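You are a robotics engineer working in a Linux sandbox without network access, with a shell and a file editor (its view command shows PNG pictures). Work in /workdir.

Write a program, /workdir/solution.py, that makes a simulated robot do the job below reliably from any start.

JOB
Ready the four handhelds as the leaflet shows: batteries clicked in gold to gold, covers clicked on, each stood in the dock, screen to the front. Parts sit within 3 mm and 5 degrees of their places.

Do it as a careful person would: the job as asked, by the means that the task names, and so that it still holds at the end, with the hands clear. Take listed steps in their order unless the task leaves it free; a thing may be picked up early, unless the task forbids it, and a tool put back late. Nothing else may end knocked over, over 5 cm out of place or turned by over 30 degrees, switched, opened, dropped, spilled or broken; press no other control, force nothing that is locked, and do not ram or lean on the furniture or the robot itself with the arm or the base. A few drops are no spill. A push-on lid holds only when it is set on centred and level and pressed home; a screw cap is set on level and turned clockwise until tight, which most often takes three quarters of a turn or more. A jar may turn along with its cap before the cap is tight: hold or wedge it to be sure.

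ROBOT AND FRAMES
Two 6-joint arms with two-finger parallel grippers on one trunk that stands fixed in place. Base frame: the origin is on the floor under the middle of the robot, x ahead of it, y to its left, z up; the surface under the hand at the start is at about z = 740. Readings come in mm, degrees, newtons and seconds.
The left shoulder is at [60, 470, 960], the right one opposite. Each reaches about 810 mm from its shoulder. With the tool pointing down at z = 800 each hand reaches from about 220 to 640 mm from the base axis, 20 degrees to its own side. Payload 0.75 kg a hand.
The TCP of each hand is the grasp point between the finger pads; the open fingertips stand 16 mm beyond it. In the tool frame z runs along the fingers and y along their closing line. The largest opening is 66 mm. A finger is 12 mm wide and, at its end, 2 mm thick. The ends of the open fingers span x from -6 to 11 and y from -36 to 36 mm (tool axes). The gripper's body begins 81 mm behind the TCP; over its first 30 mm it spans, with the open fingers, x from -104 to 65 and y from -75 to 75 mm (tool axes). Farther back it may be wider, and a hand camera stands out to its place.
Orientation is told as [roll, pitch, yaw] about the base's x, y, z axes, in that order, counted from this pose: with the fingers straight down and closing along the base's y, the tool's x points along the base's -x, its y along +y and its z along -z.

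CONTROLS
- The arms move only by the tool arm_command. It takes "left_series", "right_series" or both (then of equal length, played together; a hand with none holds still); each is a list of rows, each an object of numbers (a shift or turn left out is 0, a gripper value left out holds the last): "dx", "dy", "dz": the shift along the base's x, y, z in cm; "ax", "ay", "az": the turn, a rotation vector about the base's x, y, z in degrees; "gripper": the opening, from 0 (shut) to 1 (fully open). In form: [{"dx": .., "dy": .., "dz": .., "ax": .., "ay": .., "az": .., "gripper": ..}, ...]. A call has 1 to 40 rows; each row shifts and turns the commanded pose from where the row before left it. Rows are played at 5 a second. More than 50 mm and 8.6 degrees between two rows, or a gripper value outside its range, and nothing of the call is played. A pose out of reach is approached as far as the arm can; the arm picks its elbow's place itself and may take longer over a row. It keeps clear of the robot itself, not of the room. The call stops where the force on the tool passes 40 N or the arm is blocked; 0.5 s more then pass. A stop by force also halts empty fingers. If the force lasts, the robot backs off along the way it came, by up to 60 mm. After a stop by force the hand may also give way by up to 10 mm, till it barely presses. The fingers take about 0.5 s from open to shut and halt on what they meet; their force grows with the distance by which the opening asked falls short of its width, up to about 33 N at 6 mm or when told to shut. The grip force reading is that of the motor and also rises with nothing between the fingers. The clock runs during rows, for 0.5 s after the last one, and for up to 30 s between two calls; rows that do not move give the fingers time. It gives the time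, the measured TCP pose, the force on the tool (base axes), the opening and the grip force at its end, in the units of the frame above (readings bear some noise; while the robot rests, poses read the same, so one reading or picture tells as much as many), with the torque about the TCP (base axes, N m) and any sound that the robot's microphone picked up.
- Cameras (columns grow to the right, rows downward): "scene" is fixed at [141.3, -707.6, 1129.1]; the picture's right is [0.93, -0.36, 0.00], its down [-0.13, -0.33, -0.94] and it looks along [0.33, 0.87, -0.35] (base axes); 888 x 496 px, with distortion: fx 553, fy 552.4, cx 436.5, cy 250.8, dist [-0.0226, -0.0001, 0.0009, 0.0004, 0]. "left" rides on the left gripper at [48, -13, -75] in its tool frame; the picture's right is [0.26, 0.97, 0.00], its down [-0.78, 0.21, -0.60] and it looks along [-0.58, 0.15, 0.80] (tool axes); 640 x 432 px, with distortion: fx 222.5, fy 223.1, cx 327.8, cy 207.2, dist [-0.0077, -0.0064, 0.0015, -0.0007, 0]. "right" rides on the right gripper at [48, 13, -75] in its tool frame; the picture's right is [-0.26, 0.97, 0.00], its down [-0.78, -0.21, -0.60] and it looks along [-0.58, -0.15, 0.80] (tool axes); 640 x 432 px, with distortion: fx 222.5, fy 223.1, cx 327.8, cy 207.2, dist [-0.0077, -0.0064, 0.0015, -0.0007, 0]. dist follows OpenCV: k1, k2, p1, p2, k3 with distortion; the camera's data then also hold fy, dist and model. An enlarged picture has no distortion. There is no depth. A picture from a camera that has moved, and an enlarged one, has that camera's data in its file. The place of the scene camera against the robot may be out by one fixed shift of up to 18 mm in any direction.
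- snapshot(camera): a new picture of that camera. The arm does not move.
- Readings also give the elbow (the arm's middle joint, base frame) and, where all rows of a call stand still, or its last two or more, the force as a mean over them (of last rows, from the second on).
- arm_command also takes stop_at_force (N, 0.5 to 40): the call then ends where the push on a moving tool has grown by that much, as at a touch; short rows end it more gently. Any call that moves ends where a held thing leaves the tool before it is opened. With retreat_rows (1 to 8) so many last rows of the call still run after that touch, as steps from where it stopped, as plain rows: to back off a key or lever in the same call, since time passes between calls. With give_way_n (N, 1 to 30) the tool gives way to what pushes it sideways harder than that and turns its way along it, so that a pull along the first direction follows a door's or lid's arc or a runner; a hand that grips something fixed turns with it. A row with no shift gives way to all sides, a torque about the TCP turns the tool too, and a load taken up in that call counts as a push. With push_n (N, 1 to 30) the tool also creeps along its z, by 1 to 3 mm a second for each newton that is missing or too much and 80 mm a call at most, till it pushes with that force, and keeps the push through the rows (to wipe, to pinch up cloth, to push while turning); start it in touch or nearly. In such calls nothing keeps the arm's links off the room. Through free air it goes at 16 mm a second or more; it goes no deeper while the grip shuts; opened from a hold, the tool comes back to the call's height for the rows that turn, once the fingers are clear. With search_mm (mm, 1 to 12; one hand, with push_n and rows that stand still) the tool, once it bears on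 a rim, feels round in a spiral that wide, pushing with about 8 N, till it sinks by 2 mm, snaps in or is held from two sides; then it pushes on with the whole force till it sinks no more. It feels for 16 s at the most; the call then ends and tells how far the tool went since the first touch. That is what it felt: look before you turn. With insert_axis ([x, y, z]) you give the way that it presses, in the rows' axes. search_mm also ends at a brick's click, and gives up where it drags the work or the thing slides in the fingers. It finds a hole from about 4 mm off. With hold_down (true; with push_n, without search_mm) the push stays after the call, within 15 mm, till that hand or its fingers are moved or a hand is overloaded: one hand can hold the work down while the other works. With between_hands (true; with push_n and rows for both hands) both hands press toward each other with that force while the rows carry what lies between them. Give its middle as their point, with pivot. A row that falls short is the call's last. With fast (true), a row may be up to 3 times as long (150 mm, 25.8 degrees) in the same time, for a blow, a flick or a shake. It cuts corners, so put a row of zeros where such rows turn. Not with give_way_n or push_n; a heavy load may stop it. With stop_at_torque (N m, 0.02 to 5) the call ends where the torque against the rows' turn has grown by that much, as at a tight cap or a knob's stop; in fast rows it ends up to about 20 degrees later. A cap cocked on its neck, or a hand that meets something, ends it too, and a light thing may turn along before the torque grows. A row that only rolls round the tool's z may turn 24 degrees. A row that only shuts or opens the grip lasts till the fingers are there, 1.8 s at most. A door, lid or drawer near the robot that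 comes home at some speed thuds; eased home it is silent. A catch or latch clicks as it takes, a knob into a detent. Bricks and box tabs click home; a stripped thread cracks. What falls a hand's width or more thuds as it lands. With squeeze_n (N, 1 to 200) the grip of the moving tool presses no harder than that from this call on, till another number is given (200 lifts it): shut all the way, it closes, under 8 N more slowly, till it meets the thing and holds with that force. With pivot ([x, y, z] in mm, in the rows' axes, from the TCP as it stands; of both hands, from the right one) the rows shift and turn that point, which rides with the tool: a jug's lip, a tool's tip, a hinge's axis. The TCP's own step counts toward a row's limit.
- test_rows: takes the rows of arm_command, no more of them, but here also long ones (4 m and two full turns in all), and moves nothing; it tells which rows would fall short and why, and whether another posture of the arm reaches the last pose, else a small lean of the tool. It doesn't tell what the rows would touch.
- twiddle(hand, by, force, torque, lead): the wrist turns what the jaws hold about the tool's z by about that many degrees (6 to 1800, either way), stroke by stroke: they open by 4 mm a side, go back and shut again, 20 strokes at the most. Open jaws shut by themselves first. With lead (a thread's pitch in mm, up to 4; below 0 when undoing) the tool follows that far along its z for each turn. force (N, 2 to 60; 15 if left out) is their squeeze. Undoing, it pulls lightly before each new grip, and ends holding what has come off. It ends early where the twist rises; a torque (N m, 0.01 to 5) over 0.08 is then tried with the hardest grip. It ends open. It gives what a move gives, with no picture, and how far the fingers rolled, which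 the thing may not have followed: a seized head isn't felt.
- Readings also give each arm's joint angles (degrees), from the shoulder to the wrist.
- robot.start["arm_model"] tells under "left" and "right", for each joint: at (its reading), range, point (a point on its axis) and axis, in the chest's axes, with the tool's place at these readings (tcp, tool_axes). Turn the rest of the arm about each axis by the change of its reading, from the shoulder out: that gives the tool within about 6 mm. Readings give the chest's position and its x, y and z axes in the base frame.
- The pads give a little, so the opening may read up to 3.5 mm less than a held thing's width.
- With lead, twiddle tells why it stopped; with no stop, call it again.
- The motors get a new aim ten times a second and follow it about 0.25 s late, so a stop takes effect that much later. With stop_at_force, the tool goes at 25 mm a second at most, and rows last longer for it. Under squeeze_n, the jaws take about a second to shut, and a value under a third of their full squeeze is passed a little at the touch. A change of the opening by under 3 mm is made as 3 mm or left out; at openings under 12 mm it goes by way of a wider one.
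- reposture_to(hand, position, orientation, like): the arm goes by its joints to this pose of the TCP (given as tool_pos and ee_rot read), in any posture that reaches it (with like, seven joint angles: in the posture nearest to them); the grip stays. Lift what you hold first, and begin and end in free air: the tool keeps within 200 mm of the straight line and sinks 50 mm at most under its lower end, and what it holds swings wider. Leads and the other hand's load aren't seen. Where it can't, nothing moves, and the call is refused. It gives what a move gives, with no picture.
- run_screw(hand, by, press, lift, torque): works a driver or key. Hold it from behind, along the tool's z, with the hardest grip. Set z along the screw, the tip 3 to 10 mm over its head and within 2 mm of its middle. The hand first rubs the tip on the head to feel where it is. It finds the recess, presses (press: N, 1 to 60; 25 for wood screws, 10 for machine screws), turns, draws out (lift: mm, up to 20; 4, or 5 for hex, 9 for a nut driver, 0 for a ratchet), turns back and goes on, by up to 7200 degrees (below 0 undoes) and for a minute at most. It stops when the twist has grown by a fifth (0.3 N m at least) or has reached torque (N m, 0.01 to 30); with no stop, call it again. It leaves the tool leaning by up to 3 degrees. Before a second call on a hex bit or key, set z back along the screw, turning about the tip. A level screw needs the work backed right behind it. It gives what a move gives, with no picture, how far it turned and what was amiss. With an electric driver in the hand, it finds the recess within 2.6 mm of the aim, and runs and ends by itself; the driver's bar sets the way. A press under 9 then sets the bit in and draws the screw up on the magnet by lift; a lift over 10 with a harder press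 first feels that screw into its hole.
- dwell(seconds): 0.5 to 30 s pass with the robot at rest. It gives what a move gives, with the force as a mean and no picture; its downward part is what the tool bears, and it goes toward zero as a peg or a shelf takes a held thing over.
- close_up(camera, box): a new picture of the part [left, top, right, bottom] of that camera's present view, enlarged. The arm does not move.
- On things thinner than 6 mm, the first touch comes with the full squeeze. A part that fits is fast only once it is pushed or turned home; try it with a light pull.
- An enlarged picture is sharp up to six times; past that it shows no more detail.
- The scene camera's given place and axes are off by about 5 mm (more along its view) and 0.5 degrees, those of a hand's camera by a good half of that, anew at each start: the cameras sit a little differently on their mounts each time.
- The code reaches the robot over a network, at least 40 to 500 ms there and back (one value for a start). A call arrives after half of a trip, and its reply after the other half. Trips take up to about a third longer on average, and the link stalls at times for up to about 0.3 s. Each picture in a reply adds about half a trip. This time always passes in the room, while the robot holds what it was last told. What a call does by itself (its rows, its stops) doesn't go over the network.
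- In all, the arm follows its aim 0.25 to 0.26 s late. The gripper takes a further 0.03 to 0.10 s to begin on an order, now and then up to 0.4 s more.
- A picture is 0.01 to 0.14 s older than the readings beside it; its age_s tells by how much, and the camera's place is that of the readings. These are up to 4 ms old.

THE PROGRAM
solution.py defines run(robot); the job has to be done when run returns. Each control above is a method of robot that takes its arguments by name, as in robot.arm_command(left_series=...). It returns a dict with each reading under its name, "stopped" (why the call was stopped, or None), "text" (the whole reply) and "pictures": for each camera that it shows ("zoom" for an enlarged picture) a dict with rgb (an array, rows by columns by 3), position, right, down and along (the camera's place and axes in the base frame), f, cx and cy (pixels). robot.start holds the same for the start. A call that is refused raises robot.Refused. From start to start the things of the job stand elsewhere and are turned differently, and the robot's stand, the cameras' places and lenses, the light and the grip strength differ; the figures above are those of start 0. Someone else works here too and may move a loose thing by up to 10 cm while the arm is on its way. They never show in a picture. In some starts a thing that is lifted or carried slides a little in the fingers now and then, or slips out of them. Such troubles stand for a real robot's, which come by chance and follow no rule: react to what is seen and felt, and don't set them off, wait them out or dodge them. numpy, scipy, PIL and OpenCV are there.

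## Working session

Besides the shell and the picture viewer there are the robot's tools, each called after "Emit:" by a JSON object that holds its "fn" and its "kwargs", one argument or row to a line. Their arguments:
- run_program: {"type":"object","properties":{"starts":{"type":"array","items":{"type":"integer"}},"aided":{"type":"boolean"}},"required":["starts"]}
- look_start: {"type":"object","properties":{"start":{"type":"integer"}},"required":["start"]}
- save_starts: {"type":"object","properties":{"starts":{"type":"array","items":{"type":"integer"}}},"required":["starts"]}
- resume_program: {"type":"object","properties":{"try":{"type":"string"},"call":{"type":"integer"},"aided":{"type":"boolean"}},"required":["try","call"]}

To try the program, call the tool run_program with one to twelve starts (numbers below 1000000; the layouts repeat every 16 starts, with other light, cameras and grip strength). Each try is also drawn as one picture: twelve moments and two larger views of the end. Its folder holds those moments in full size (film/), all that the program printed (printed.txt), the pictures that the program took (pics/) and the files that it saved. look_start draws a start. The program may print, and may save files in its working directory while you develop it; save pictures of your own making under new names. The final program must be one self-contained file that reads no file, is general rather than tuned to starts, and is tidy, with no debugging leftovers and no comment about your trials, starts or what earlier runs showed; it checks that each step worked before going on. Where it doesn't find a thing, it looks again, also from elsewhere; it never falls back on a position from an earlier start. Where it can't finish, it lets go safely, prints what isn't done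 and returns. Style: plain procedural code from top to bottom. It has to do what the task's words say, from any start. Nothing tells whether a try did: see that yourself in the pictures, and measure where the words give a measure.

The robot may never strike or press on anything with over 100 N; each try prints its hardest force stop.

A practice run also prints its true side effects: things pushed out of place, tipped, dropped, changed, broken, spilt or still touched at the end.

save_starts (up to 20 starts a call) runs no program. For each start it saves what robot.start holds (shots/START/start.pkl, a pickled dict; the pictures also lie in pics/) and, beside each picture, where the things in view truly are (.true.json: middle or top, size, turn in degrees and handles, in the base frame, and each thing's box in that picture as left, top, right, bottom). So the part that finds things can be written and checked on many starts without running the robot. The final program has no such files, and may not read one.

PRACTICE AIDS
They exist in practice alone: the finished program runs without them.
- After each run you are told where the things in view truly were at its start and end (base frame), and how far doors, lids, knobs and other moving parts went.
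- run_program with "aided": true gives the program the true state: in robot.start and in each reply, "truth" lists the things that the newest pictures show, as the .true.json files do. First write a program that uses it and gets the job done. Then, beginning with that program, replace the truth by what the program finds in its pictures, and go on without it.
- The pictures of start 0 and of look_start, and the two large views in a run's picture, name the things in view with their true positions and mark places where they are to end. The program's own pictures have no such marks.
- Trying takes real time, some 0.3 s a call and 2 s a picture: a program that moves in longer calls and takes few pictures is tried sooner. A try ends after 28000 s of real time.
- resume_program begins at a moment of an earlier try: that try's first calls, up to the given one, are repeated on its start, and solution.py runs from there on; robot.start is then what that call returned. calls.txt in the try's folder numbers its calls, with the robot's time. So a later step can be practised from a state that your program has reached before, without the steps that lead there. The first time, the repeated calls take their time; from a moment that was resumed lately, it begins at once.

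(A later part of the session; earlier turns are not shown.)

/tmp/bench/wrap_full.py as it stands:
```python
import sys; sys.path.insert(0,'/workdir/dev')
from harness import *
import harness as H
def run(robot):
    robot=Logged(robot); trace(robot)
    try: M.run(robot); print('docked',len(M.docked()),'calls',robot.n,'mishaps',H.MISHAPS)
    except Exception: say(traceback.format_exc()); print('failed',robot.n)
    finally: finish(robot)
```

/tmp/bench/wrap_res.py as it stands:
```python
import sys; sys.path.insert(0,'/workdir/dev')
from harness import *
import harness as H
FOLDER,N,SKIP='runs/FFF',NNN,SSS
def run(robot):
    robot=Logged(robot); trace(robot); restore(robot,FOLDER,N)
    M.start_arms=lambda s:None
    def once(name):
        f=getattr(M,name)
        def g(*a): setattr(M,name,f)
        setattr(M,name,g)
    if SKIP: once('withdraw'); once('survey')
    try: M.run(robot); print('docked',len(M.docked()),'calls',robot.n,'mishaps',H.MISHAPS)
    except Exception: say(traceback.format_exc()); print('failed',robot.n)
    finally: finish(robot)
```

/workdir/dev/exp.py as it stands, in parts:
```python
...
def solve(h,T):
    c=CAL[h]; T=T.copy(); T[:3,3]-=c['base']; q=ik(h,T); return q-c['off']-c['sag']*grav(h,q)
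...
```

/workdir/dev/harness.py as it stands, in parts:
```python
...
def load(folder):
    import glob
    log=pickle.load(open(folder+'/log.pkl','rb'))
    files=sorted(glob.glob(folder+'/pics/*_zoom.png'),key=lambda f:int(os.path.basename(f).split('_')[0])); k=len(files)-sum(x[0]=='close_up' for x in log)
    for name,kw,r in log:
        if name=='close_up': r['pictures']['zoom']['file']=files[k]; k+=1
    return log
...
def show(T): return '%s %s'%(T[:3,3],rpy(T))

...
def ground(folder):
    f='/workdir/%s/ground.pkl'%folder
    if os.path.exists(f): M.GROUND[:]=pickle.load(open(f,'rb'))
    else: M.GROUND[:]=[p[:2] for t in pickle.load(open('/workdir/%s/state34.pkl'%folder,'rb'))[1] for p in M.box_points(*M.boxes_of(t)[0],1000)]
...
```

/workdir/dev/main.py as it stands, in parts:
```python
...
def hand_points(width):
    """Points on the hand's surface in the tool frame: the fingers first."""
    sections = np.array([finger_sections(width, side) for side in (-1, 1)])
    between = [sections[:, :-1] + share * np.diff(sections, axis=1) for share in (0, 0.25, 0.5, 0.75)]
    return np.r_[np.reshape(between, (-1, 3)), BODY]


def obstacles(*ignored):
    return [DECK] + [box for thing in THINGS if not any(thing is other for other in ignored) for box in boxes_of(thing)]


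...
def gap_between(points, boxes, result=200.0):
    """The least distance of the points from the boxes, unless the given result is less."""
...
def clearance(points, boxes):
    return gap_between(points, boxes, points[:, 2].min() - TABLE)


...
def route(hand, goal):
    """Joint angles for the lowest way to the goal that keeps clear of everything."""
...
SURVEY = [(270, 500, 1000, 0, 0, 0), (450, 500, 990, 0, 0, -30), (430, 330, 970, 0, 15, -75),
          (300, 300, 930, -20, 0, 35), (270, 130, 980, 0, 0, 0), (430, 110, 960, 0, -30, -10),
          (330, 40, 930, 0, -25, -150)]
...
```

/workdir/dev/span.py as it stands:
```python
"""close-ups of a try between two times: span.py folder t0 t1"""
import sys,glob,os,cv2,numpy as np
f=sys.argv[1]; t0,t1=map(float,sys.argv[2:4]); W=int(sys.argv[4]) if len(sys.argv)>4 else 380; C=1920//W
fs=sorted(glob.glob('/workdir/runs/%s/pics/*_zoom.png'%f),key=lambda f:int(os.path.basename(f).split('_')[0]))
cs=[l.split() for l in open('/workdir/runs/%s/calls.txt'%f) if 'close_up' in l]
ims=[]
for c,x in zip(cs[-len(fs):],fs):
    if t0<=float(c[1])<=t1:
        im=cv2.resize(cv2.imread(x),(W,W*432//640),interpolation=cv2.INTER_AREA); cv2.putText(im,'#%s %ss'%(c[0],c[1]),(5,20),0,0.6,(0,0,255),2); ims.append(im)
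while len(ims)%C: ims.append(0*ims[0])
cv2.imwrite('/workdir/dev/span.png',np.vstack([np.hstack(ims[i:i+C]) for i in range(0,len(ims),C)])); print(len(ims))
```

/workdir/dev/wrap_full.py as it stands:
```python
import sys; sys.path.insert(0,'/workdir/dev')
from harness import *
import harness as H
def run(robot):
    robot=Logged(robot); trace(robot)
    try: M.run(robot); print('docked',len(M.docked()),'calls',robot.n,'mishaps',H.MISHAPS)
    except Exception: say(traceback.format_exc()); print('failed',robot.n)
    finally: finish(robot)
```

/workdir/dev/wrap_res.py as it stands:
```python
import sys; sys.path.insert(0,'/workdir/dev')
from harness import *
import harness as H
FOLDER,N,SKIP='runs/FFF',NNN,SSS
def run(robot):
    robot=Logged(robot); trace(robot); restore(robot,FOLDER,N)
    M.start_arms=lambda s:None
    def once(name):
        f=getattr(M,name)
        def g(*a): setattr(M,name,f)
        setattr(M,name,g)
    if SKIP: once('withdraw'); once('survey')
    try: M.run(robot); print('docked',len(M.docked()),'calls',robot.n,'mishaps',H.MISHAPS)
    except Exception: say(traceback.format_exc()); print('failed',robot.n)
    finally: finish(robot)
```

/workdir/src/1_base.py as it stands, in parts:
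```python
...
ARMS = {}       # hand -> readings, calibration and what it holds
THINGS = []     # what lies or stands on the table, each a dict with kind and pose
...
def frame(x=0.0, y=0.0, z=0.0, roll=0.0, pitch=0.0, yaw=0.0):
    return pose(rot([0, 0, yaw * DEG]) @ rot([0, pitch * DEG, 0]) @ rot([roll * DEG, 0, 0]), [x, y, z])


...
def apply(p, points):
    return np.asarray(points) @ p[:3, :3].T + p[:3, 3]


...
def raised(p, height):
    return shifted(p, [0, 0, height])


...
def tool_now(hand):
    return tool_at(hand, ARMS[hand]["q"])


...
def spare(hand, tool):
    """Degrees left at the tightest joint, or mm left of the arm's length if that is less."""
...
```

View /workdir/dev/span.png

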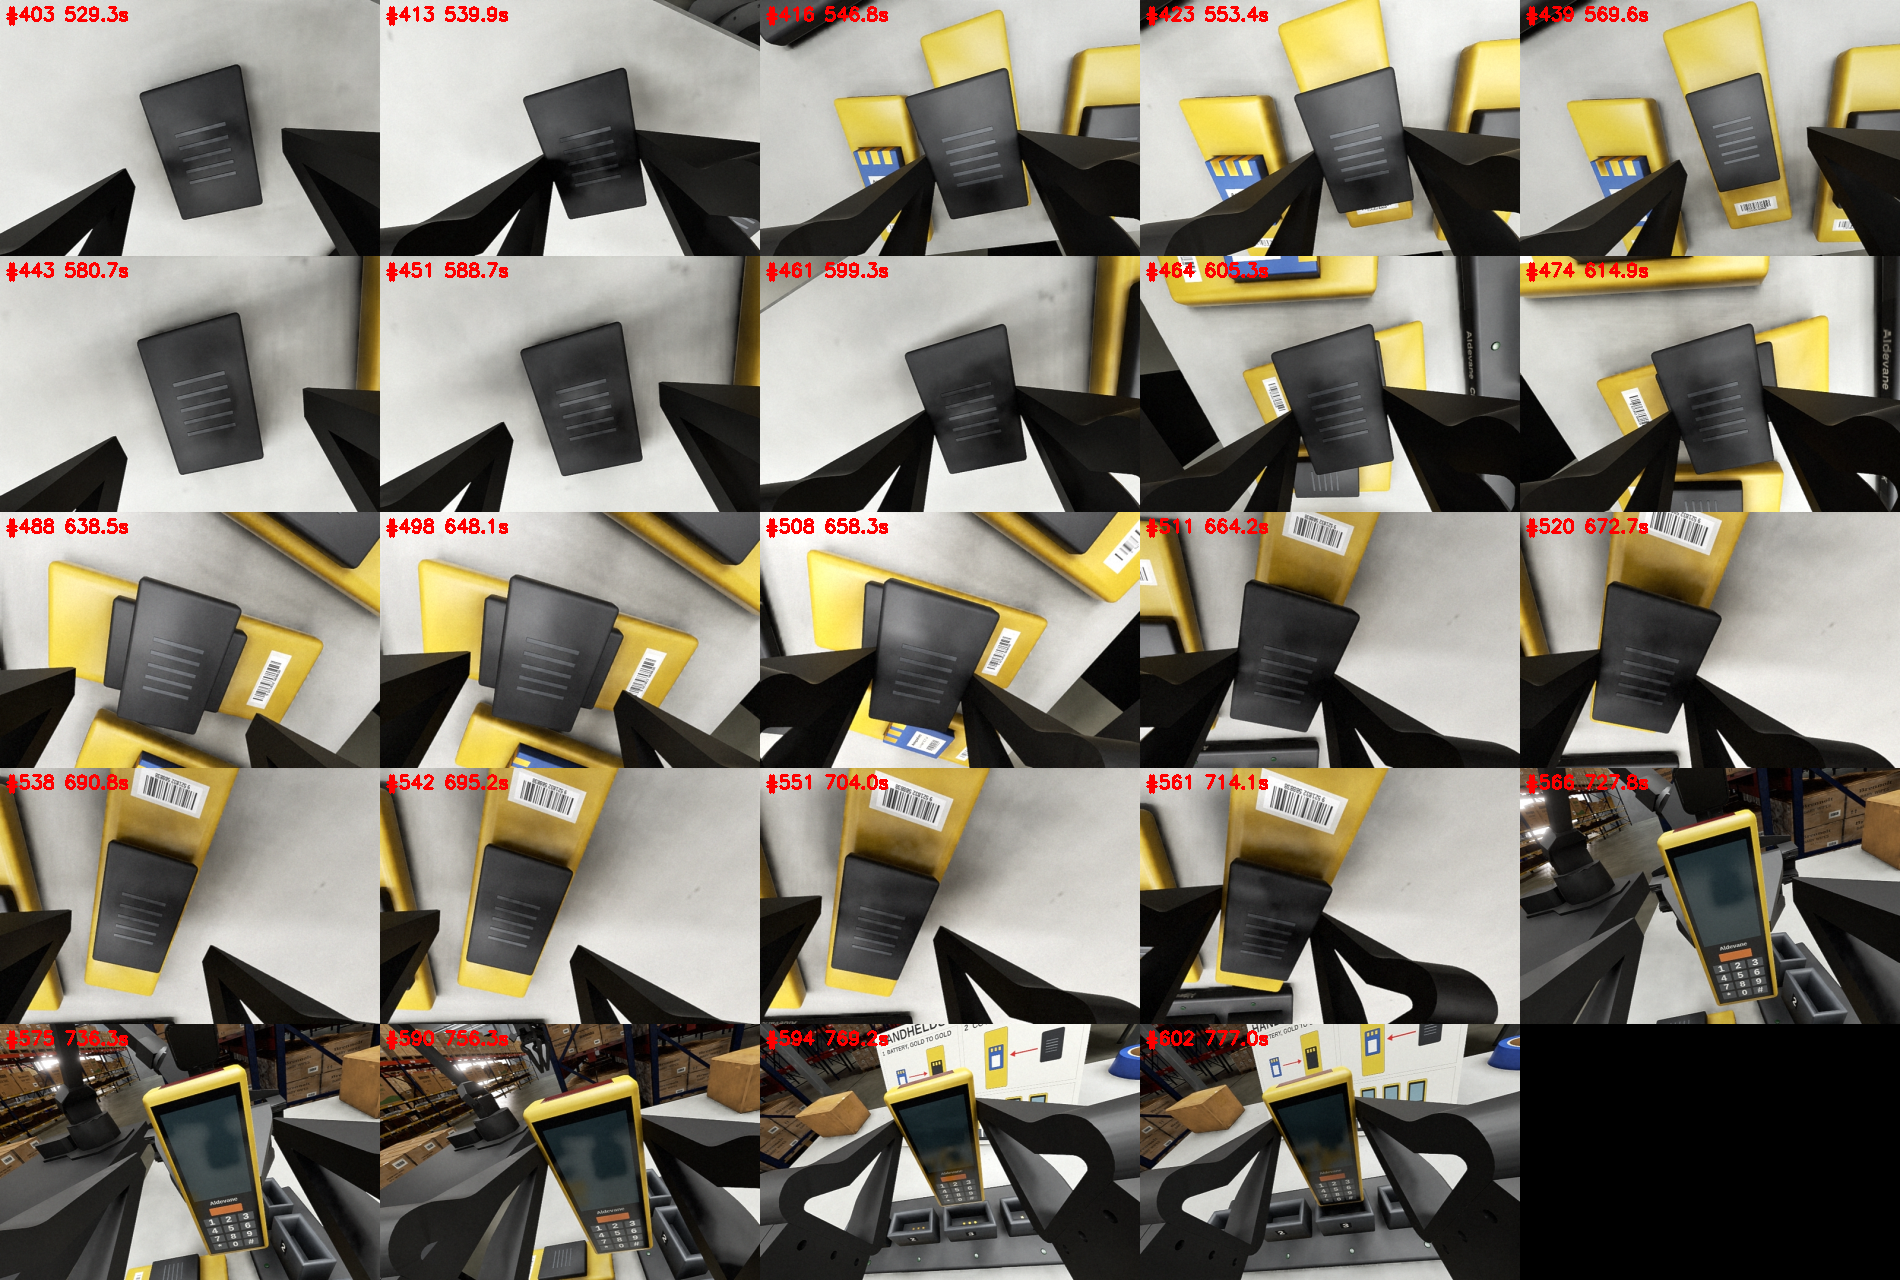

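```bash
cd /workdir && sed -n 518,595p runs/055_start409/calls.txt | tr '\n' ';'; echo; cat dev/res.sh; python3 dev/span.py 055_start409 685 760 640
```

```text
518 671.2 s arm_command;519 672.5 s dwell;520 672.7 s close_up;521 674.0 s arm_command;522 674.9 s arm_command;523 675.9 s arm_command;524 676.8 s arm_command;525 677.9 s arm_command;526 678.8 s arm_command;527 679.8 s arm_command;528 680.7 s arm_command;529 681.6 s arm_command;530 682.6 s arm_command;531 683.5 s arm_command;532 684.5 s arm_command;533 685.4 s arm_command;534 686.6 s arm_command;535 688.0 s arm_command;536 689.3 s arm_command;537 690.5 s dwell;538 690.8 s close_up;539 692.8 s arm_command;540 693.7 s arm_command;541 695.0 s dwell;542 695.2 s close_up;543 696.8 s arm_command;544 697.8 s arm_command;545 698.7 s arm_command;546 699.7 s arm_command;547 700.6 s arm_command;548 701.5 s arm_command;549 702.5 s arm_command;550 703.7 s dwell;551 704.0 s close_up;552 705.2 s arm_command;553 706.2 s arm_command;554 707.1 s arm_command;555 708.0 s arm_command;556 709.0 s arm_command;557 710.0 s arm_command;558 711.3 s arm_command;559 712.6 s arm_command;560 713.9 s dwell;561 714.1 s close_up;562 720.9 s arm_command;563 722.1 s arm_command;564 726.3 s arm_command;565 727.5 s dwell;566 727.8 s close_up;567 729.0 s arm_command;568 730.0 s arm_command;569 730.9 s arm_command;570 732.0 s arm_command;571 732.9 s arm_command;572 733.9 s arm_command;573 734.8 s arm_command;574 736.1 s dwell;575 736.3 s close_up;576 737.5 s arm_command;577 738.5 s arm_command;578 739.4 s arm_command;579 740.4 s arm_command;580 741.4 s arm_command;581 742.3 s arm_command;582 743.2 s arm_command;583 744.2 s arm_command;584 745.5 s arm_command;585 746.5 s arm_command;586 747.8 s arm_command;587 749.4 s arm_command;588 754.8 s arm_command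;589 756.0 s dwell;590 756.3 s close_up;591 765.6 s arm_command;592 767.8 s arm_command;593 769.0 s dwell;594 769.2 s close_up;595 770.6 s arm_command;
#!/bin/bash
sed "s/FFF/$1/; s/NNN/$2/; s/SSS/${3:-True}/" /workdir/dev/wrap_res.py > /workdir/solution.py
9
```

View /workdir/dev/span.png

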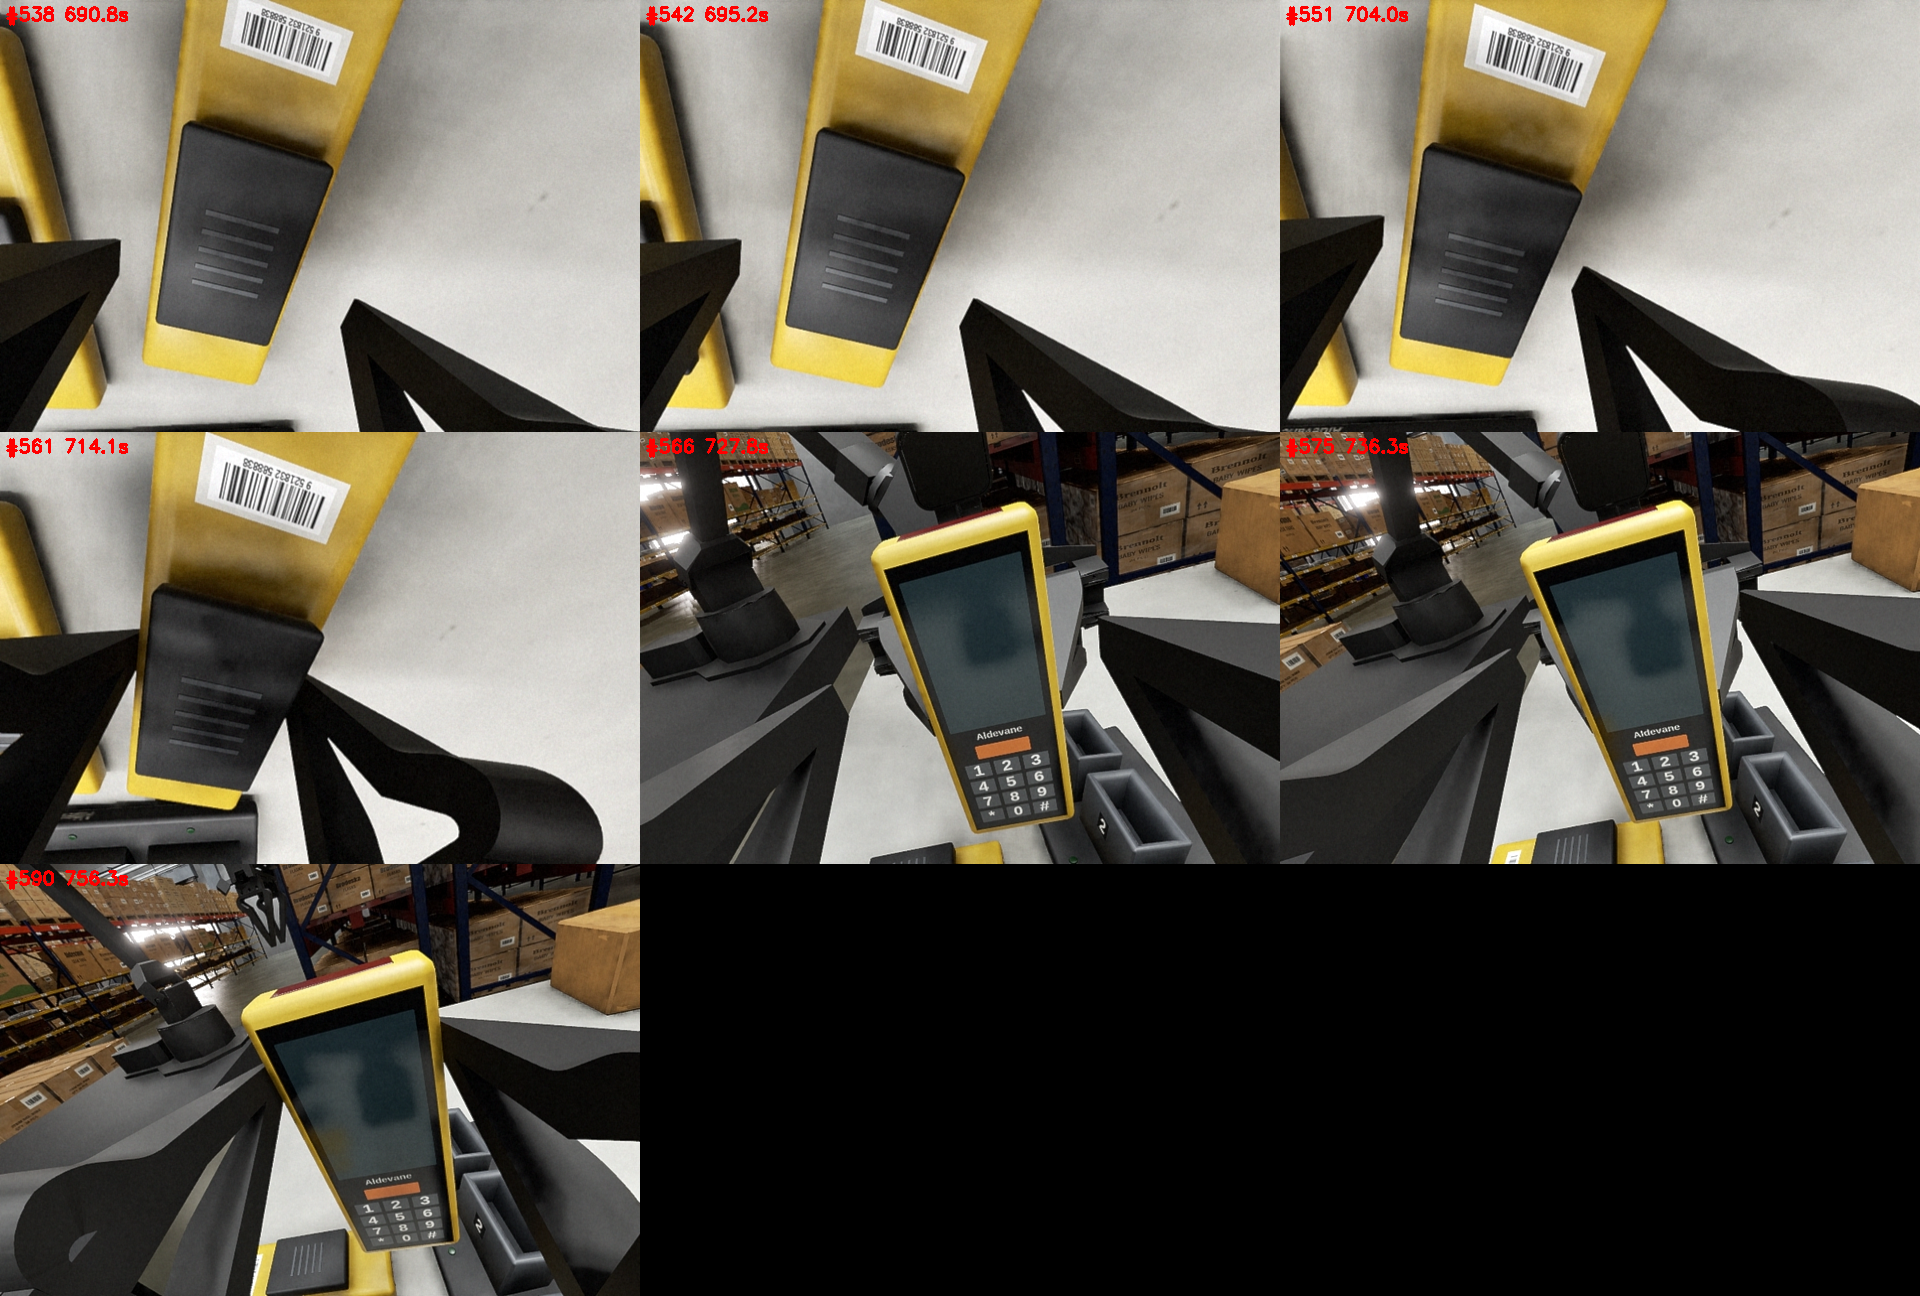

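```bash
cd /workdir && cat > dev/wrap_probe.py <<'E'
import sys; sys.path.insert(0,'/workdir/dev')
import harness
def run(robot):
    print('START', robot.start['text'][-700:] if 'heard' in robot.start['text'] else '', robot.start.get('stopped'))
    r=robot.dwell(seconds=0.5)
    print({k:r[k] for k in r if k.endswith(('pos','force','width'))})
    seen=set()
    for cam in ('left','right','scene'):
        for x in robot.snapshot(camera=cam).get('truth') or []:
            key=(x['name'],tuple(x['centre']))
            if key not in seen and x['name']!='charging dock': seen.add(key); print(x['name'],x['centre'],x['yaw'],x['tilt'])
E
cp dev/wrap_probe.py solution.py
```

```text
(no output)
```

Emit:
{"fn": "resume_program", "kwargs": {
  "try": "055_start409",
  "call": 590,
  "aided": true
}}

```text
start 409: the program ran to its end; ended at 759 s after 4 calls; force stops 0; side effects: hh unit0 is still touched; picture: runs/056_start409/film.png
truly, at the start (base frame, mm): charging dock middle [513.0, -15.0, 771.0], turned -83.0 degrees; handheld middle [318.0, 117.0, 750.0], turned -101.0 degrees; handheld middle [343.0, 23.0, 750.0], turned -88.0 degrees; handheld middle [307.0, -63.0, 750.0], turned -99.0 degrees; handheld middle [303.0, -180.0, 750.0], turned -101.0 degrees; battery middle [255.0, 221.0, 747.0], turned 172.0 degrees; battery cover middle [302.0, -280.0, 746.0], turned 83.0 degrees; battery middle [369.0, 221.0, 747.0], turned 167.0 degrees; battery cover middle [282.0, -401.0, 746.0], turned -56.0 degrees; battery middle [514.0, 273.0, 747.0], turned -63.0 degrees; battery cover middle [556.0, -276.0, 746.0], turned -164.0 degrees; battery middle [380.0, 355.0, 747.0], turned 99.0 degrees; battery cover middle [510.0, -433.0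, 746.0], turned -85.0 degrees
truly, at the end (base frame, mm): charging dock middle [513.0, -15.0, 771.0], turned -83.0 degrees; handheld middle [442.0, 0.0, 909.0], turned -180.0 degrees; handheld middle [343.0, 23.0, 750.0], turned -88.0 degrees; handheld middle [308.0, -64.0, 750.0], turned -99.0 degrees; handheld middle [304.0, -179.0, 750.0], turned -101.0 degrees; battery cover middle [349.0, 24.0, 766.0], turned 92.0 degrees; battery cover middle [314.0, -65.0, 766.0], turned 81.0 degrees; battery cover middle [310.0, -180.0, 766.0], turned 79.0 degrees; leaflet middle [790.0, -81.0, 873.0], turned -96.0 degrees
START  None
{'left_tool_pos': [300.1, 479.8, 998.6], 'left_force': [4.0, 0.3, 1.1], 'left_mean force': [3.8, 0.07, 0.73], 'left_grip_width': 65.6, 'left_finger_force': 0.0, 'right_tool_pos': [430.0, -8.2, 939.8], 'right_force': [-2.0, -2.1, -0.8], 'right_mean force': [-1.06, -1.4, -0.05], 'right_grip_width': 55.4, 'right_finger_force': 27.9}
handheld [442.0, 0.0, 909.0] -180.0 89
handheld [343.0, 23.0, 750.0] -88.0 0
handheld [308.0, -64.0, 750.0] -99.0 0
handheld [304.0, -179.0, 750.0] -101.0 0
battery [349.0, 24.0, 762.0] -88.0 0
battery cover [442.0, 17.0, 915.0] -180.0 89
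battery [310.0, -180.0, 762.0] -101.0 0
battery cover [349.0, 24.0, 766.0] 92.0 0
battery [314.0, -65.0, 762.0] -99.0 0
battery cover [314.0, -65.0, 766.0] 81.0 0
battery [442.0, 12.0, 915.0] -180.0 89
battery cover [310.0, -180.0, 766.0] 79.0 0
leaflet [790.0, -81.0, 873.0] -96.0 0
battery cover [442.0, 17.0, 914.0] -180.0 89
```

View /workdir/runs/055_start409/film/08_766s.png

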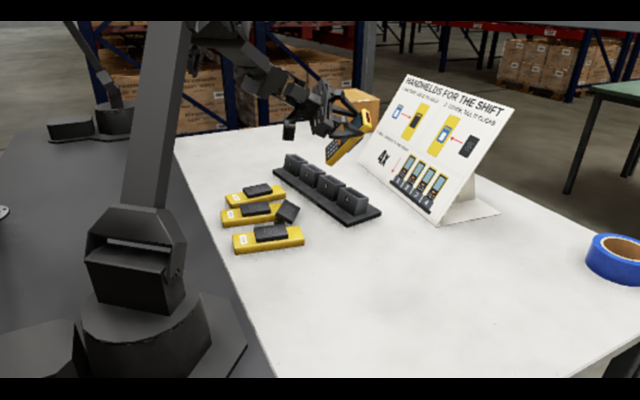

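```bash
cd /workdir && cp dev/wrap_full.py solution.py; cat runs/0[45]*/trace.txt | grep -o "heard: [a-z ,]*" | sort | uniq -c
```

```text
    286 heard: snap
      5 heard: thud
```

Emit:
{"fn": "run_program", "kwargs": {
  "starts": [409],
  "aided": true
}}

```text
start 409: the program ran to its end; ended at 2045 s after 1470 calls; force stops 0; side effects: none; picture: runs/057_start409/film.png
truly, at the start (base frame, mm): charging dock middle [513.0, -15.0, 771.0], turned -83.0 degrees; handheld middle [318.0, 117.0, 750.0], turned -101.0 degrees; handheld middle [343.0, 23.0, 750.0], turned -88.0 degrees; handheld middle [307.0, -63.0, 750.0], turned -99.0 degrees; handheld middle [303.0, -180.0, 750.0], turned -101.0 degrees; battery middle [255.0, 221.0, 747.0], turned 172.0 degrees; battery cover middle [302.0, -280.0, 746.0], turned 83.0 degrees; battery middle [369.0, 221.0, 747.0], turned 167.0 degrees; battery cover middle [282.0, -401.0, 746.0], turned -56.0 degrees; battery middle [514.0, 273.0, 747.0], turned -63.0 degrees; battery cover middle [556.0, -276.0, 746.0], turned -164.0 degrees; battery middle [380.0, 355.0, 747.0], turned 99.0 degrees; battery cover middle [510.0, -433.0, 746.0], turned -85.0 degrees
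truly, at the end (base frame, mm): charging dock middle [513.0, -15.0, 771.0], turned -83.0 degrees; handheld middle [534.0, -57.0, 838.0], turned 97.0 degrees; handheld middle [260.0, -106.0, 763.0], turned 136.0 degrees; handheld middle [511.0, 118.0, 838.0], turned 97.0 degrees; handheld middle [305.0, -181.0, 750.0], turned -101.0 degrees; battery middle [257.0, -108.0, 776.0], turned 136.0 degrees; battery cover middle [551.0, -55.0, 840.0], turned 97.0 degrees; battery middle [311.0, -182.0, 762.0], turned -101.0 degrees; battery cover middle [257.0, -107.0, 780.0], turned -44.0 degrees; battery cover middle [528.0, 120.0, 840.0], turned -83.0 degrees; battery middle [547.0, -55.0, 841.0], turned 97.0 degrees; battery cover middle [311.0, -182.0, 766.0], turned 79.0 degrees
docked 2 calls 1470 mishaps ['171:the left hand was stopped: stopped in row 33 (left hand): the held thing left the tool; the commanded pose is now the measured one.', '343:the right hand was stopped: stopped in row 10 (right hand): the held thing left the tool; the commanded pose is now the measured one.', '918:the left hand was stopped: stopped in row 30 (left hand): the held thing left the tool; the commanded pose is now the measured one.', '965:the right hand has no clear way.', '1005:the right hand has no clear way.', '1045:the right hand has no clear way.', '1088:the right hand has no clear way.', '1131:the right hand has no clear way.', '1174:the right hand has no clear way.', '1217:the right hand has no clear way.', '1257:the right hand has no clear way.', '1300:the right hand has no clear way.', '1340:the right hand has no clear way.', '1383:the right hand has no clear way.', '1426:the right hand has no clear way.', '1469:the right hand has no clear way.']
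```

```bash
cd /workdir && awk '/@9[0-9][0-9] |#9[0-9][0-9] /{p=1} p{print} /@1045/{exit}' runs/057_start409/trace.txt | grep -v "stands False" | cut -c1-210 | head -60
```

```text
  approach @905 22 True [-1.5  2.3 -1.7  0.5  0.2  0.2] F [-1.6  2.7  2.9]
  see #907 handheld ['battery', 'cover'] 245/0.98 moved [-0.  -0.1 -0.1] [-0.1 -0.2 -0. ] at [339.3  20.9 751. ] [ -0.2  -0.1 -88.9] true [343.0, 22.0, 750.0] yaw -88.0 tilt 0
  approach @913 0 True [-0.9 -0.  -1.4  0.2  0.1 -0.2] F [-1.8  2.   1.6]
  see #917 handheld ['battery', 'cover'] 200/0.87 moved [-0.2 -0.1 -0.3] [ 0.2 -0.3 -0.1] at [336.1  27.3 774.2] [ -0.8   1.3 -88.6] true [340.0, 29.0, 774.0] yaw -88.0 tilt 2
hand_over @917 t=1219 left [  0.  45. -11.] [-0.  0. 90.] 
   >> 918 stopped in row 30 (left hand): the held thing left the tool; the commanded pose is now the measured one ['heard: thud']
Looking the table over again: the left hand was stopped: stopped in row 30 (left hand): the held thing left the tool; the commanded pose is now the measured one.
withdraw @918 t=1227
survey @922 t=1236
Looking the table over again: the right hand has no clear way.
withdraw @965 t=1297
survey @966 t=1301
Looking the table over again: the right hand has no clear way.
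withdraw @1005 t=1357
survey @1006 t=1360
Looking the table over again: the right hand has no clear way.
withdraw @1045 t=1416
```

View /workdir/runs/057_start409/film.png

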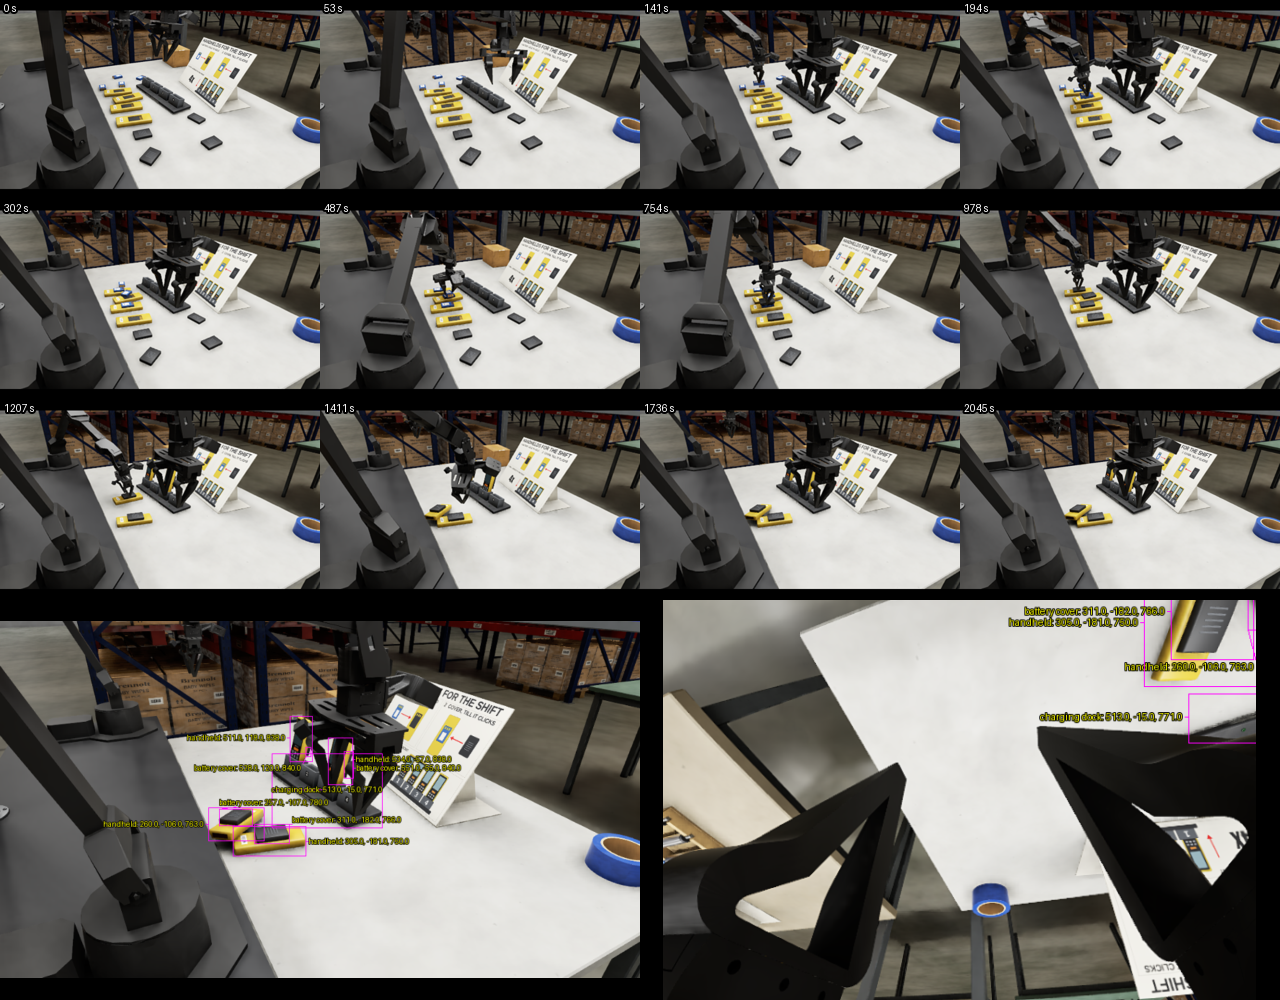

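```bash
cd /workdir/dev && cat > h5.py <<'E'
from harness import *
folder='/workdir/runs/057_start409'; log=load(folder)
A,T=pickle.load(open(folder+'/state965.pkl','rb')); M.ARMS.update(A); M.THINGS[:]=T; ground('runs/057_start409')
for t in T: print(t['kind'],t['slot'],show(t['pose']))
print(show(M.tool_now('right')@M.DOWN),show(M.tool_now('left')@M.DOWN))
s=-1
for x,y,z,roll,pitch,yaw in M.SURVEY[-2:]:
    tool=M.frame(x,s*y,z,s*roll,pitch,s*yaw)@M.DOWN
    while M.clearance(M.apply(tool,M.hand_points(66)),M.obstacles())<30: tool=M.raised(tool,15)
    print('goal',show(tool@M.DOWN),M.spare('right',tool), M.solve('right',tool)/M.DEG)
c0=M.clearance; L=[]
def c(p,b):
    r=c0(p,b); L.append((round(r),int(np.argmin([M.gap_between(p,[x]) for x in b])))); return r
M.clearance=c
try: M.route('right',tool)
except M.Mishap as e: print(e)
print(L[:70])
E
python3 h5.py
```

```text
dock None [509.3 -16.7 748. ] [  1.1  -0.3 -83.1]
handheld 2 [528.9 -61.7 837.8] [104.7   0.1  97.4]
handheld 0 [508.5 115.4 836.6] [104.3  -0.1  97.3]
handheld None [387.4 -50.7 929.7] [ 75.2  -0.1 179.1]
handheld None [ 299.2 -184.9  751.1] [   0.3    0.2 -101.8]
[ 428.2 -110.1 1053.7] [  0.5 -30.1   9.6] [300.4 479.7 999. ] [ 0.1  0.1 -0.2]
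goal [ 430. -110. 1050.] [ -0. -30.  10.] 54.5386956786623 [ 53.3  15.5  76.6 -23.   63.1  46.2]
goal [ 330.  -40. 1005.] [  0. -25. 150.] 33.01223595246878 [  50.1   34.1   53.8   23.    93.  -100. ]
the right hand has no clear way
[(36, 12), (32, 12), (36, 12), (36, 12), (36, 12), (36, 12), (36, 12), (32, 12), (29, 12), (26, 12), (23, 12), (20, 12), (17, 12), (14, 12), (12, 12), (10, 12), (8, 12), (6, 12), (4, 12), (3, 12), (1, 12), (0, 12), (-2, 12), (-2, 12), (0, 12), (4, 12), (1, 12), (-2, 12), (-4, 12), (-7, 12), (-5, 12), (-8, 12), (-9, 12), (-6, 12), (-2, 12), (1, 12), (4, 12), (8, 12), (11, 14), (11, 14), (12, 14), (14, 14), (17, 14), (21, 14), (25, 14), (29, 14), (32, 12), (32, 12), (32, 12), (32, 12), (36, 12), (36, 12), (36, 12), (36, 12), (36, 12), (32, 12), (29, 12), (26, 12), (23, 12), (20, 12), (17, 12), (14, 12), (12, 12), (10, 12), (8, 12), (6, 12), (4, 12), (3, 12), (1, 12), (0, 12)]
```

```bash
cd /workdir && cat > dev/wrap_probe.py <<'E'
import sys; sys.path.insert(0,'/workdir/dev')
import harness
def tell(tag,r):
    print(tag,[l for l in r['text'].split('\n') if 'heard' in l],r.get('stopped'),r.get('left_tool_pos'),r.get('left_force'),r.get('left_grip_width'))
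def truth(robot):
    for x in robot.snapshot(camera='left').get('truth') or []:
        if x['name']!='charging dock' and x['centre'][1]>80: print('  ',x['name'],x['centre'],x['yaw'],x['tilt'])
def run(robot):
    tell('start',robot.start); truth(robot)
    for k in range(6):
        tell('up',robot.arm_command(left_series=[{'dz':1.0}]))
    truth(robot)
E
cp dev/wrap_probe.py solution.py
```

```text
(no output)
```

Emit:
{"fn": "resume_program", "kwargs": {
  "try": "055_start409",
  "call": 533,
  "aided": true
}}

```text
start 409: the program ran to its end; ended at 692 s after 8 calls; force stops 0; side effects: hh cover0 is still touched; picture: runs/058_start409/film.png
truly, at the start (base frame, mm): charging dock middle [513.0, -15.0, 771.0], turned -83.0 degrees; handheld middle [318.0, 117.0, 750.0], turned -101.0 degrees; handheld middle [343.0, 23.0, 750.0], turned -88.0 degrees; handheld middle [307.0, -63.0, 750.0], turned -99.0 degrees; handheld middle [303.0, -180.0, 750.0], turned -101.0 degrees; battery middle [255.0, 221.0, 747.0], turned 172.0 degrees; battery cover middle [302.0, -280.0, 746.0], turned 83.0 degrees; battery middle [369.0, 221.0, 747.0], turned 167.0 degrees; battery cover middle [282.0, -401.0, 746.0], turned -56.0 degrees; battery middle [514.0, 273.0, 747.0], turned -63.0 degrees; battery cover middle [556.0, -276.0, 746.0], turned -164.0 degrees; battery middle [380.0, 355.0, 747.0], turned 99.0 degrees; battery cover middle [510.0, -433.0, 746.0], turned -85.0 degrees
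truly, at the end (base frame, mm): charging dock middle [513.0, -15.0, 771.0], turned -83.0 degrees; handheld middle [309.0, 130.0, 750.0], turned -101.0 degrees; handheld middle [343.0, 23.0, 750.0], turned -88.0 degrees; handheld middle [308.0, -64.0, 750.0], turned -99.0 degrees; handheld middle [304.0, -179.0, 750.0], turned -101.0 degrees; battery cover middle [312.0, 132.0, 799.0], turned -101.0 degrees; battery cover middle [349.0, 24.0, 766.0], turned 92.0 degrees; battery cover middle [314.0, -65.0, 766.0], turned 81.0 degrees; battery middle [315.0, 129.0, 762.0], turned -101.0 degrees; battery cover middle [310.0, -180.0, 766.0], turned 79.0 degrees
start ['heard: snap'] None [330.6, 118.5, 777.0] [-1.8, 2.3, 21.4] 44.2
   handheld [318.0, 119.0, 750.0] -101.0 0
   battery cover [324.0, 117.0, 766.0] -101.0 0
   battery [324.0, 117.0, 762.0] -101.0 0
up [] None [329.8, 119.3, 776.0] [4.6, -4.8, 7.7] 44.2
up [] None [325.7, 124.9, 776.9] [4.3, -4.5, 0.4] 44.2
up ['heard: pop'] None [322.2, 129.3, 779.0] [2.0, -1.9, -3.4] 44.2
up [] None [321.1, 130.7, 788.1] [1.7, -2.8, -4.6] 44.2
up [] None [320.1, 132.3, 797.4] [-0.7, 1.0, -5.0] 44.2
up [] None [319.3, 132.8, 807.9] [-0.7, -0.2, -4.4] 44.2
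   handheld [309.0, 130.0, 750.0] -101.0 0
   battery cover [312.0, 132.0, 799.0] -101.0 4
   battery [315.0, 129.0, 762.0] -101.0 0
```

Emit:
{"fn": "resume_program", "kwargs": {
  "try": "055_start409",
  "call": 534,
  "aided": true
}}

```text
start 409: the program ran to its end; ended at 693 s after 8 calls; force stops 0; side effects: hh unit0 is still touched; hh cover0 is still touched; picture: runs/059_start409/film.png
truly, at the start (base frame, mm): charging dock middle [513.0, -15.0, 771.0], turned -83.0 degrees; handheld middle [318.0, 117.0, 750.0], turned -101.0 degrees; handheld middle [343.0, 23.0, 750.0], turned -88.0 degrees; handheld middle [307.0, -63.0, 750.0], turned -99.0 degrees; handheld middle [303.0, -180.0, 750.0], turned -101.0 degrees; battery middle [255.0, 221.0, 747.0], turned 172.0 degrees; battery cover middle [302.0, -280.0, 746.0], turned 83.0 degrees; battery middle [369.0, 221.0, 747.0], turned 167.0 degrees; battery cover middle [282.0, -401.0, 746.0], turned -56.0 degrees; battery middle [514.0, 273.0, 747.0], turned -63.0 degrees; battery cover middle [556.0, -276.0, 746.0], turned -164.0 degrees; battery middle [380.0, 355.0, 747.0], turned 99.0 degrees; battery cover middle [510.0, -433.0, 746.0], turned -85.0 degrees
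truly, at the end (base frame, mm): charging dock middle [513.0, -15.0, 771.0], turned -83.0 degrees; handheld middle [316.0, 120.0, 802.0], turned -101.0 degrees; handheld middle [343.0, 23.0, 750.0], turned -88.0 degrees; handheld middle [308.0, -64.0, 750.0], turned -99.0 degrees; handheld middle [304.0, -179.0, 750.0], turned -101.0 degrees; battery cover middle [322.0, 119.0, 818.0], turned -101.0 degrees; battery cover middle [349.0, 24.0, 766.0], turned 92.0 degrees; battery cover middle [314.0, -65.0, 766.0], turned 81.0 degrees; battery cover middle [310.0, -180.0, 766.0], turned 79.0 degrees
start [] None [330.3, 118.7, 776.1] [-0.7, 0.7, -0.8] 44.2
   handheld [318.0, 119.0, 750.0] -101.0 0
   battery cover [324.0, 117.0, 767.0] -101.0 0
up [] None [328.1, 120.7, 777.9] [2.7, -3.9, -6.6] 44.2
up [] None [327.2, 121.8, 785.9] [0.3, -0.2, -7.3] 44.2
up [] None [327.2, 121.7, 796.5] [0.0, 0.1, -7.3] 44.2
up [] None [327.8, 121.2, 807.5] [-0.5, -0.2, -7.2] 44.2
up [] None [328.0, 121.3, 818.0] [0.9, -0.2, -7.1] 44.2
up [] None [328.5, 120.5, 827.3] [-1.1, -0.2, -7.2] 44.2
   handheld [316.0, 121.0, 802.0] -101.0 1
   battery cover [322.0, 119.0, 818.0] -101.0 1
```

```bash
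cd /workdir && cat > dev/wrap_probe.py <<'E'
import sys; sys.path.insert(0,'/workdir/dev')
import harness
def tell(tag,r):
    print(tag,[l for l in r['text'].split('\n') if 'heard' in l],r.get('stopped'),r.get('left_force'),r.get('left_grip_width'),r.get('right_force'),r.get('right_grip_width'))
def run(robot):
    tell('start',robot.start)
E
cp dev/wrap_probe.py solution.py
```

```text
(no output)
```

Emit:
{"fn": "resume_program", "kwargs": {
  "try": "055_start409",
  "call": 591
}}

```text
start 409: the program ran to its end; ended at 766 s after 0 calls; force stops 0; side effects: hh unit0 is still touched; picture: runs/060_start409/film.png
truly, at the start (base frame, mm): charging dock middle [513.0, -15.0, 771.0], turned -83.0 degrees; handheld middle [318.0, 117.0, 750.0], turned -101.0 degrees; handheld middle [343.0, 23.0, 750.0], turned -88.0 degrees; handheld middle [307.0, -63.0, 750.0], turned -99.0 degrees; handheld middle [303.0, -180.0, 750.0], turned -101.0 degrees; battery middle [255.0, 221.0, 747.0], turned 172.0 degrees; battery cover middle [302.0, -280.0, 746.0], turned 83.0 degrees; battery middle [369.0, 221.0, 747.0], turned 167.0 degrees; battery cover middle [282.0, -401.0, 746.0], turned -56.0 degrees; battery middle [514.0, 273.0, 747.0], turned -63.0 degrees; battery cover middle [556.0, -276.0, 746.0], turned -164.0 degrees; battery middle [380.0, 355.0, 747.0], turned 99.0 degrees; battery cover middle [510.0, -433.0, 746.0], turned -85.0 degrees
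truly, at the end (base frame, mm): charging dock middle [513.0, -15.0, 771.0], turned -83.0 degrees; handheld middle [531.0, -108.0, 920.0], turned 65.0 degrees; handheld middle [343.0, 23.0, 750.0], turned -88.0 degrees; handheld middle [308.0, -64.0, 750.0], turned -99.0 degrees; handheld middle [304.0, -179.0, 750.0], turned -101.0 degrees; battery cover middle [385.0, -93.0, 756.0], turned 141.0 degrees; battery cover middle [349.0, 24.0, 766.0], turned 92.0 degrees; battery cover middle [314.0, -65.0, 766.0], turned 81.0 degrees; battery middle [544.0, -113.0, 919.0], turned 65.0 degrees; battery cover middle [310.0, -180.0, 766.0], turned 79.0 degrees; leaflet middle [790.0, -81.0, 873.0], turned -96.0 degrees
start [] None [2.1, 0.2, -0.8] 65.6 [-2.2, -3.5, -0.7] 55.4
```

Emit:
{"fn": "resume_program", "kwargs": {
  "try": "055_start409",
  "call": 535
}}

```text
start 409: the program ran to its end; ended at 688 s after 0 calls; force stops 0; side effects: none; picture: runs/061_start409/film.png
truly, at the start (base frame, mm): charging dock middle [513.0, -15.0, 771.0], turned -83.0 degrees; handheld middle [318.0, 117.0, 750.0], turned -101.0 degrees; handheld middle [343.0, 23.0, 750.0], turned -88.0 degrees; handheld middle [307.0, -63.0, 750.0], turned -99.0 degrees; handheld middle [303.0, -180.0, 750.0], turned -101.0 degrees; battery middle [255.0, 221.0, 747.0], turned 172.0 degrees; battery cover middle [302.0, -280.0, 746.0], turned 83.0 degrees; battery middle [369.0, 221.0, 747.0], turned 167.0 degrees; battery cover middle [282.0, -401.0, 746.0], turned -56.0 degrees; battery middle [514.0, 273.0, 747.0], turned -63.0 degrees; battery cover middle [556.0, -276.0, 746.0], turned -164.0 degrees; battery middle [380.0, 355.0, 747.0], turned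 99.0 degrees; battery cover middle [510.0, -433.0, 746.0], turned -85.0 degrees
truly, at the end (base frame, mm): charging dock middle [513.0, -15.0, 771.0], turned -83.0 degrees; handheld middle [318.0, 118.0, 750.0], turned -101.0 degrees; handheld middle [343.0, 23.0, 750.0], turned -88.0 degrees; handheld middle [308.0, -64.0, 750.0], turned -99.0 degrees; handheld middle [304.0, -179.0, 750.0], turned -101.0 degrees; battery cover middle [324.0, 117.0, 768.0], turned -101.0 degrees; battery cover middle [349.0, 24.0, 766.0], turned 92.0 degrees; battery cover middle [314.0, -65.0, 766.0], turned 81.0 degrees; battery cover middle [310.0, -180.0, 766.0], turned 79.0 degrees
start ['heard: pop'] None [-0.7, -0.1, -1.7] 65.3 [0.5, 0.4, -0.1] 65.3
```

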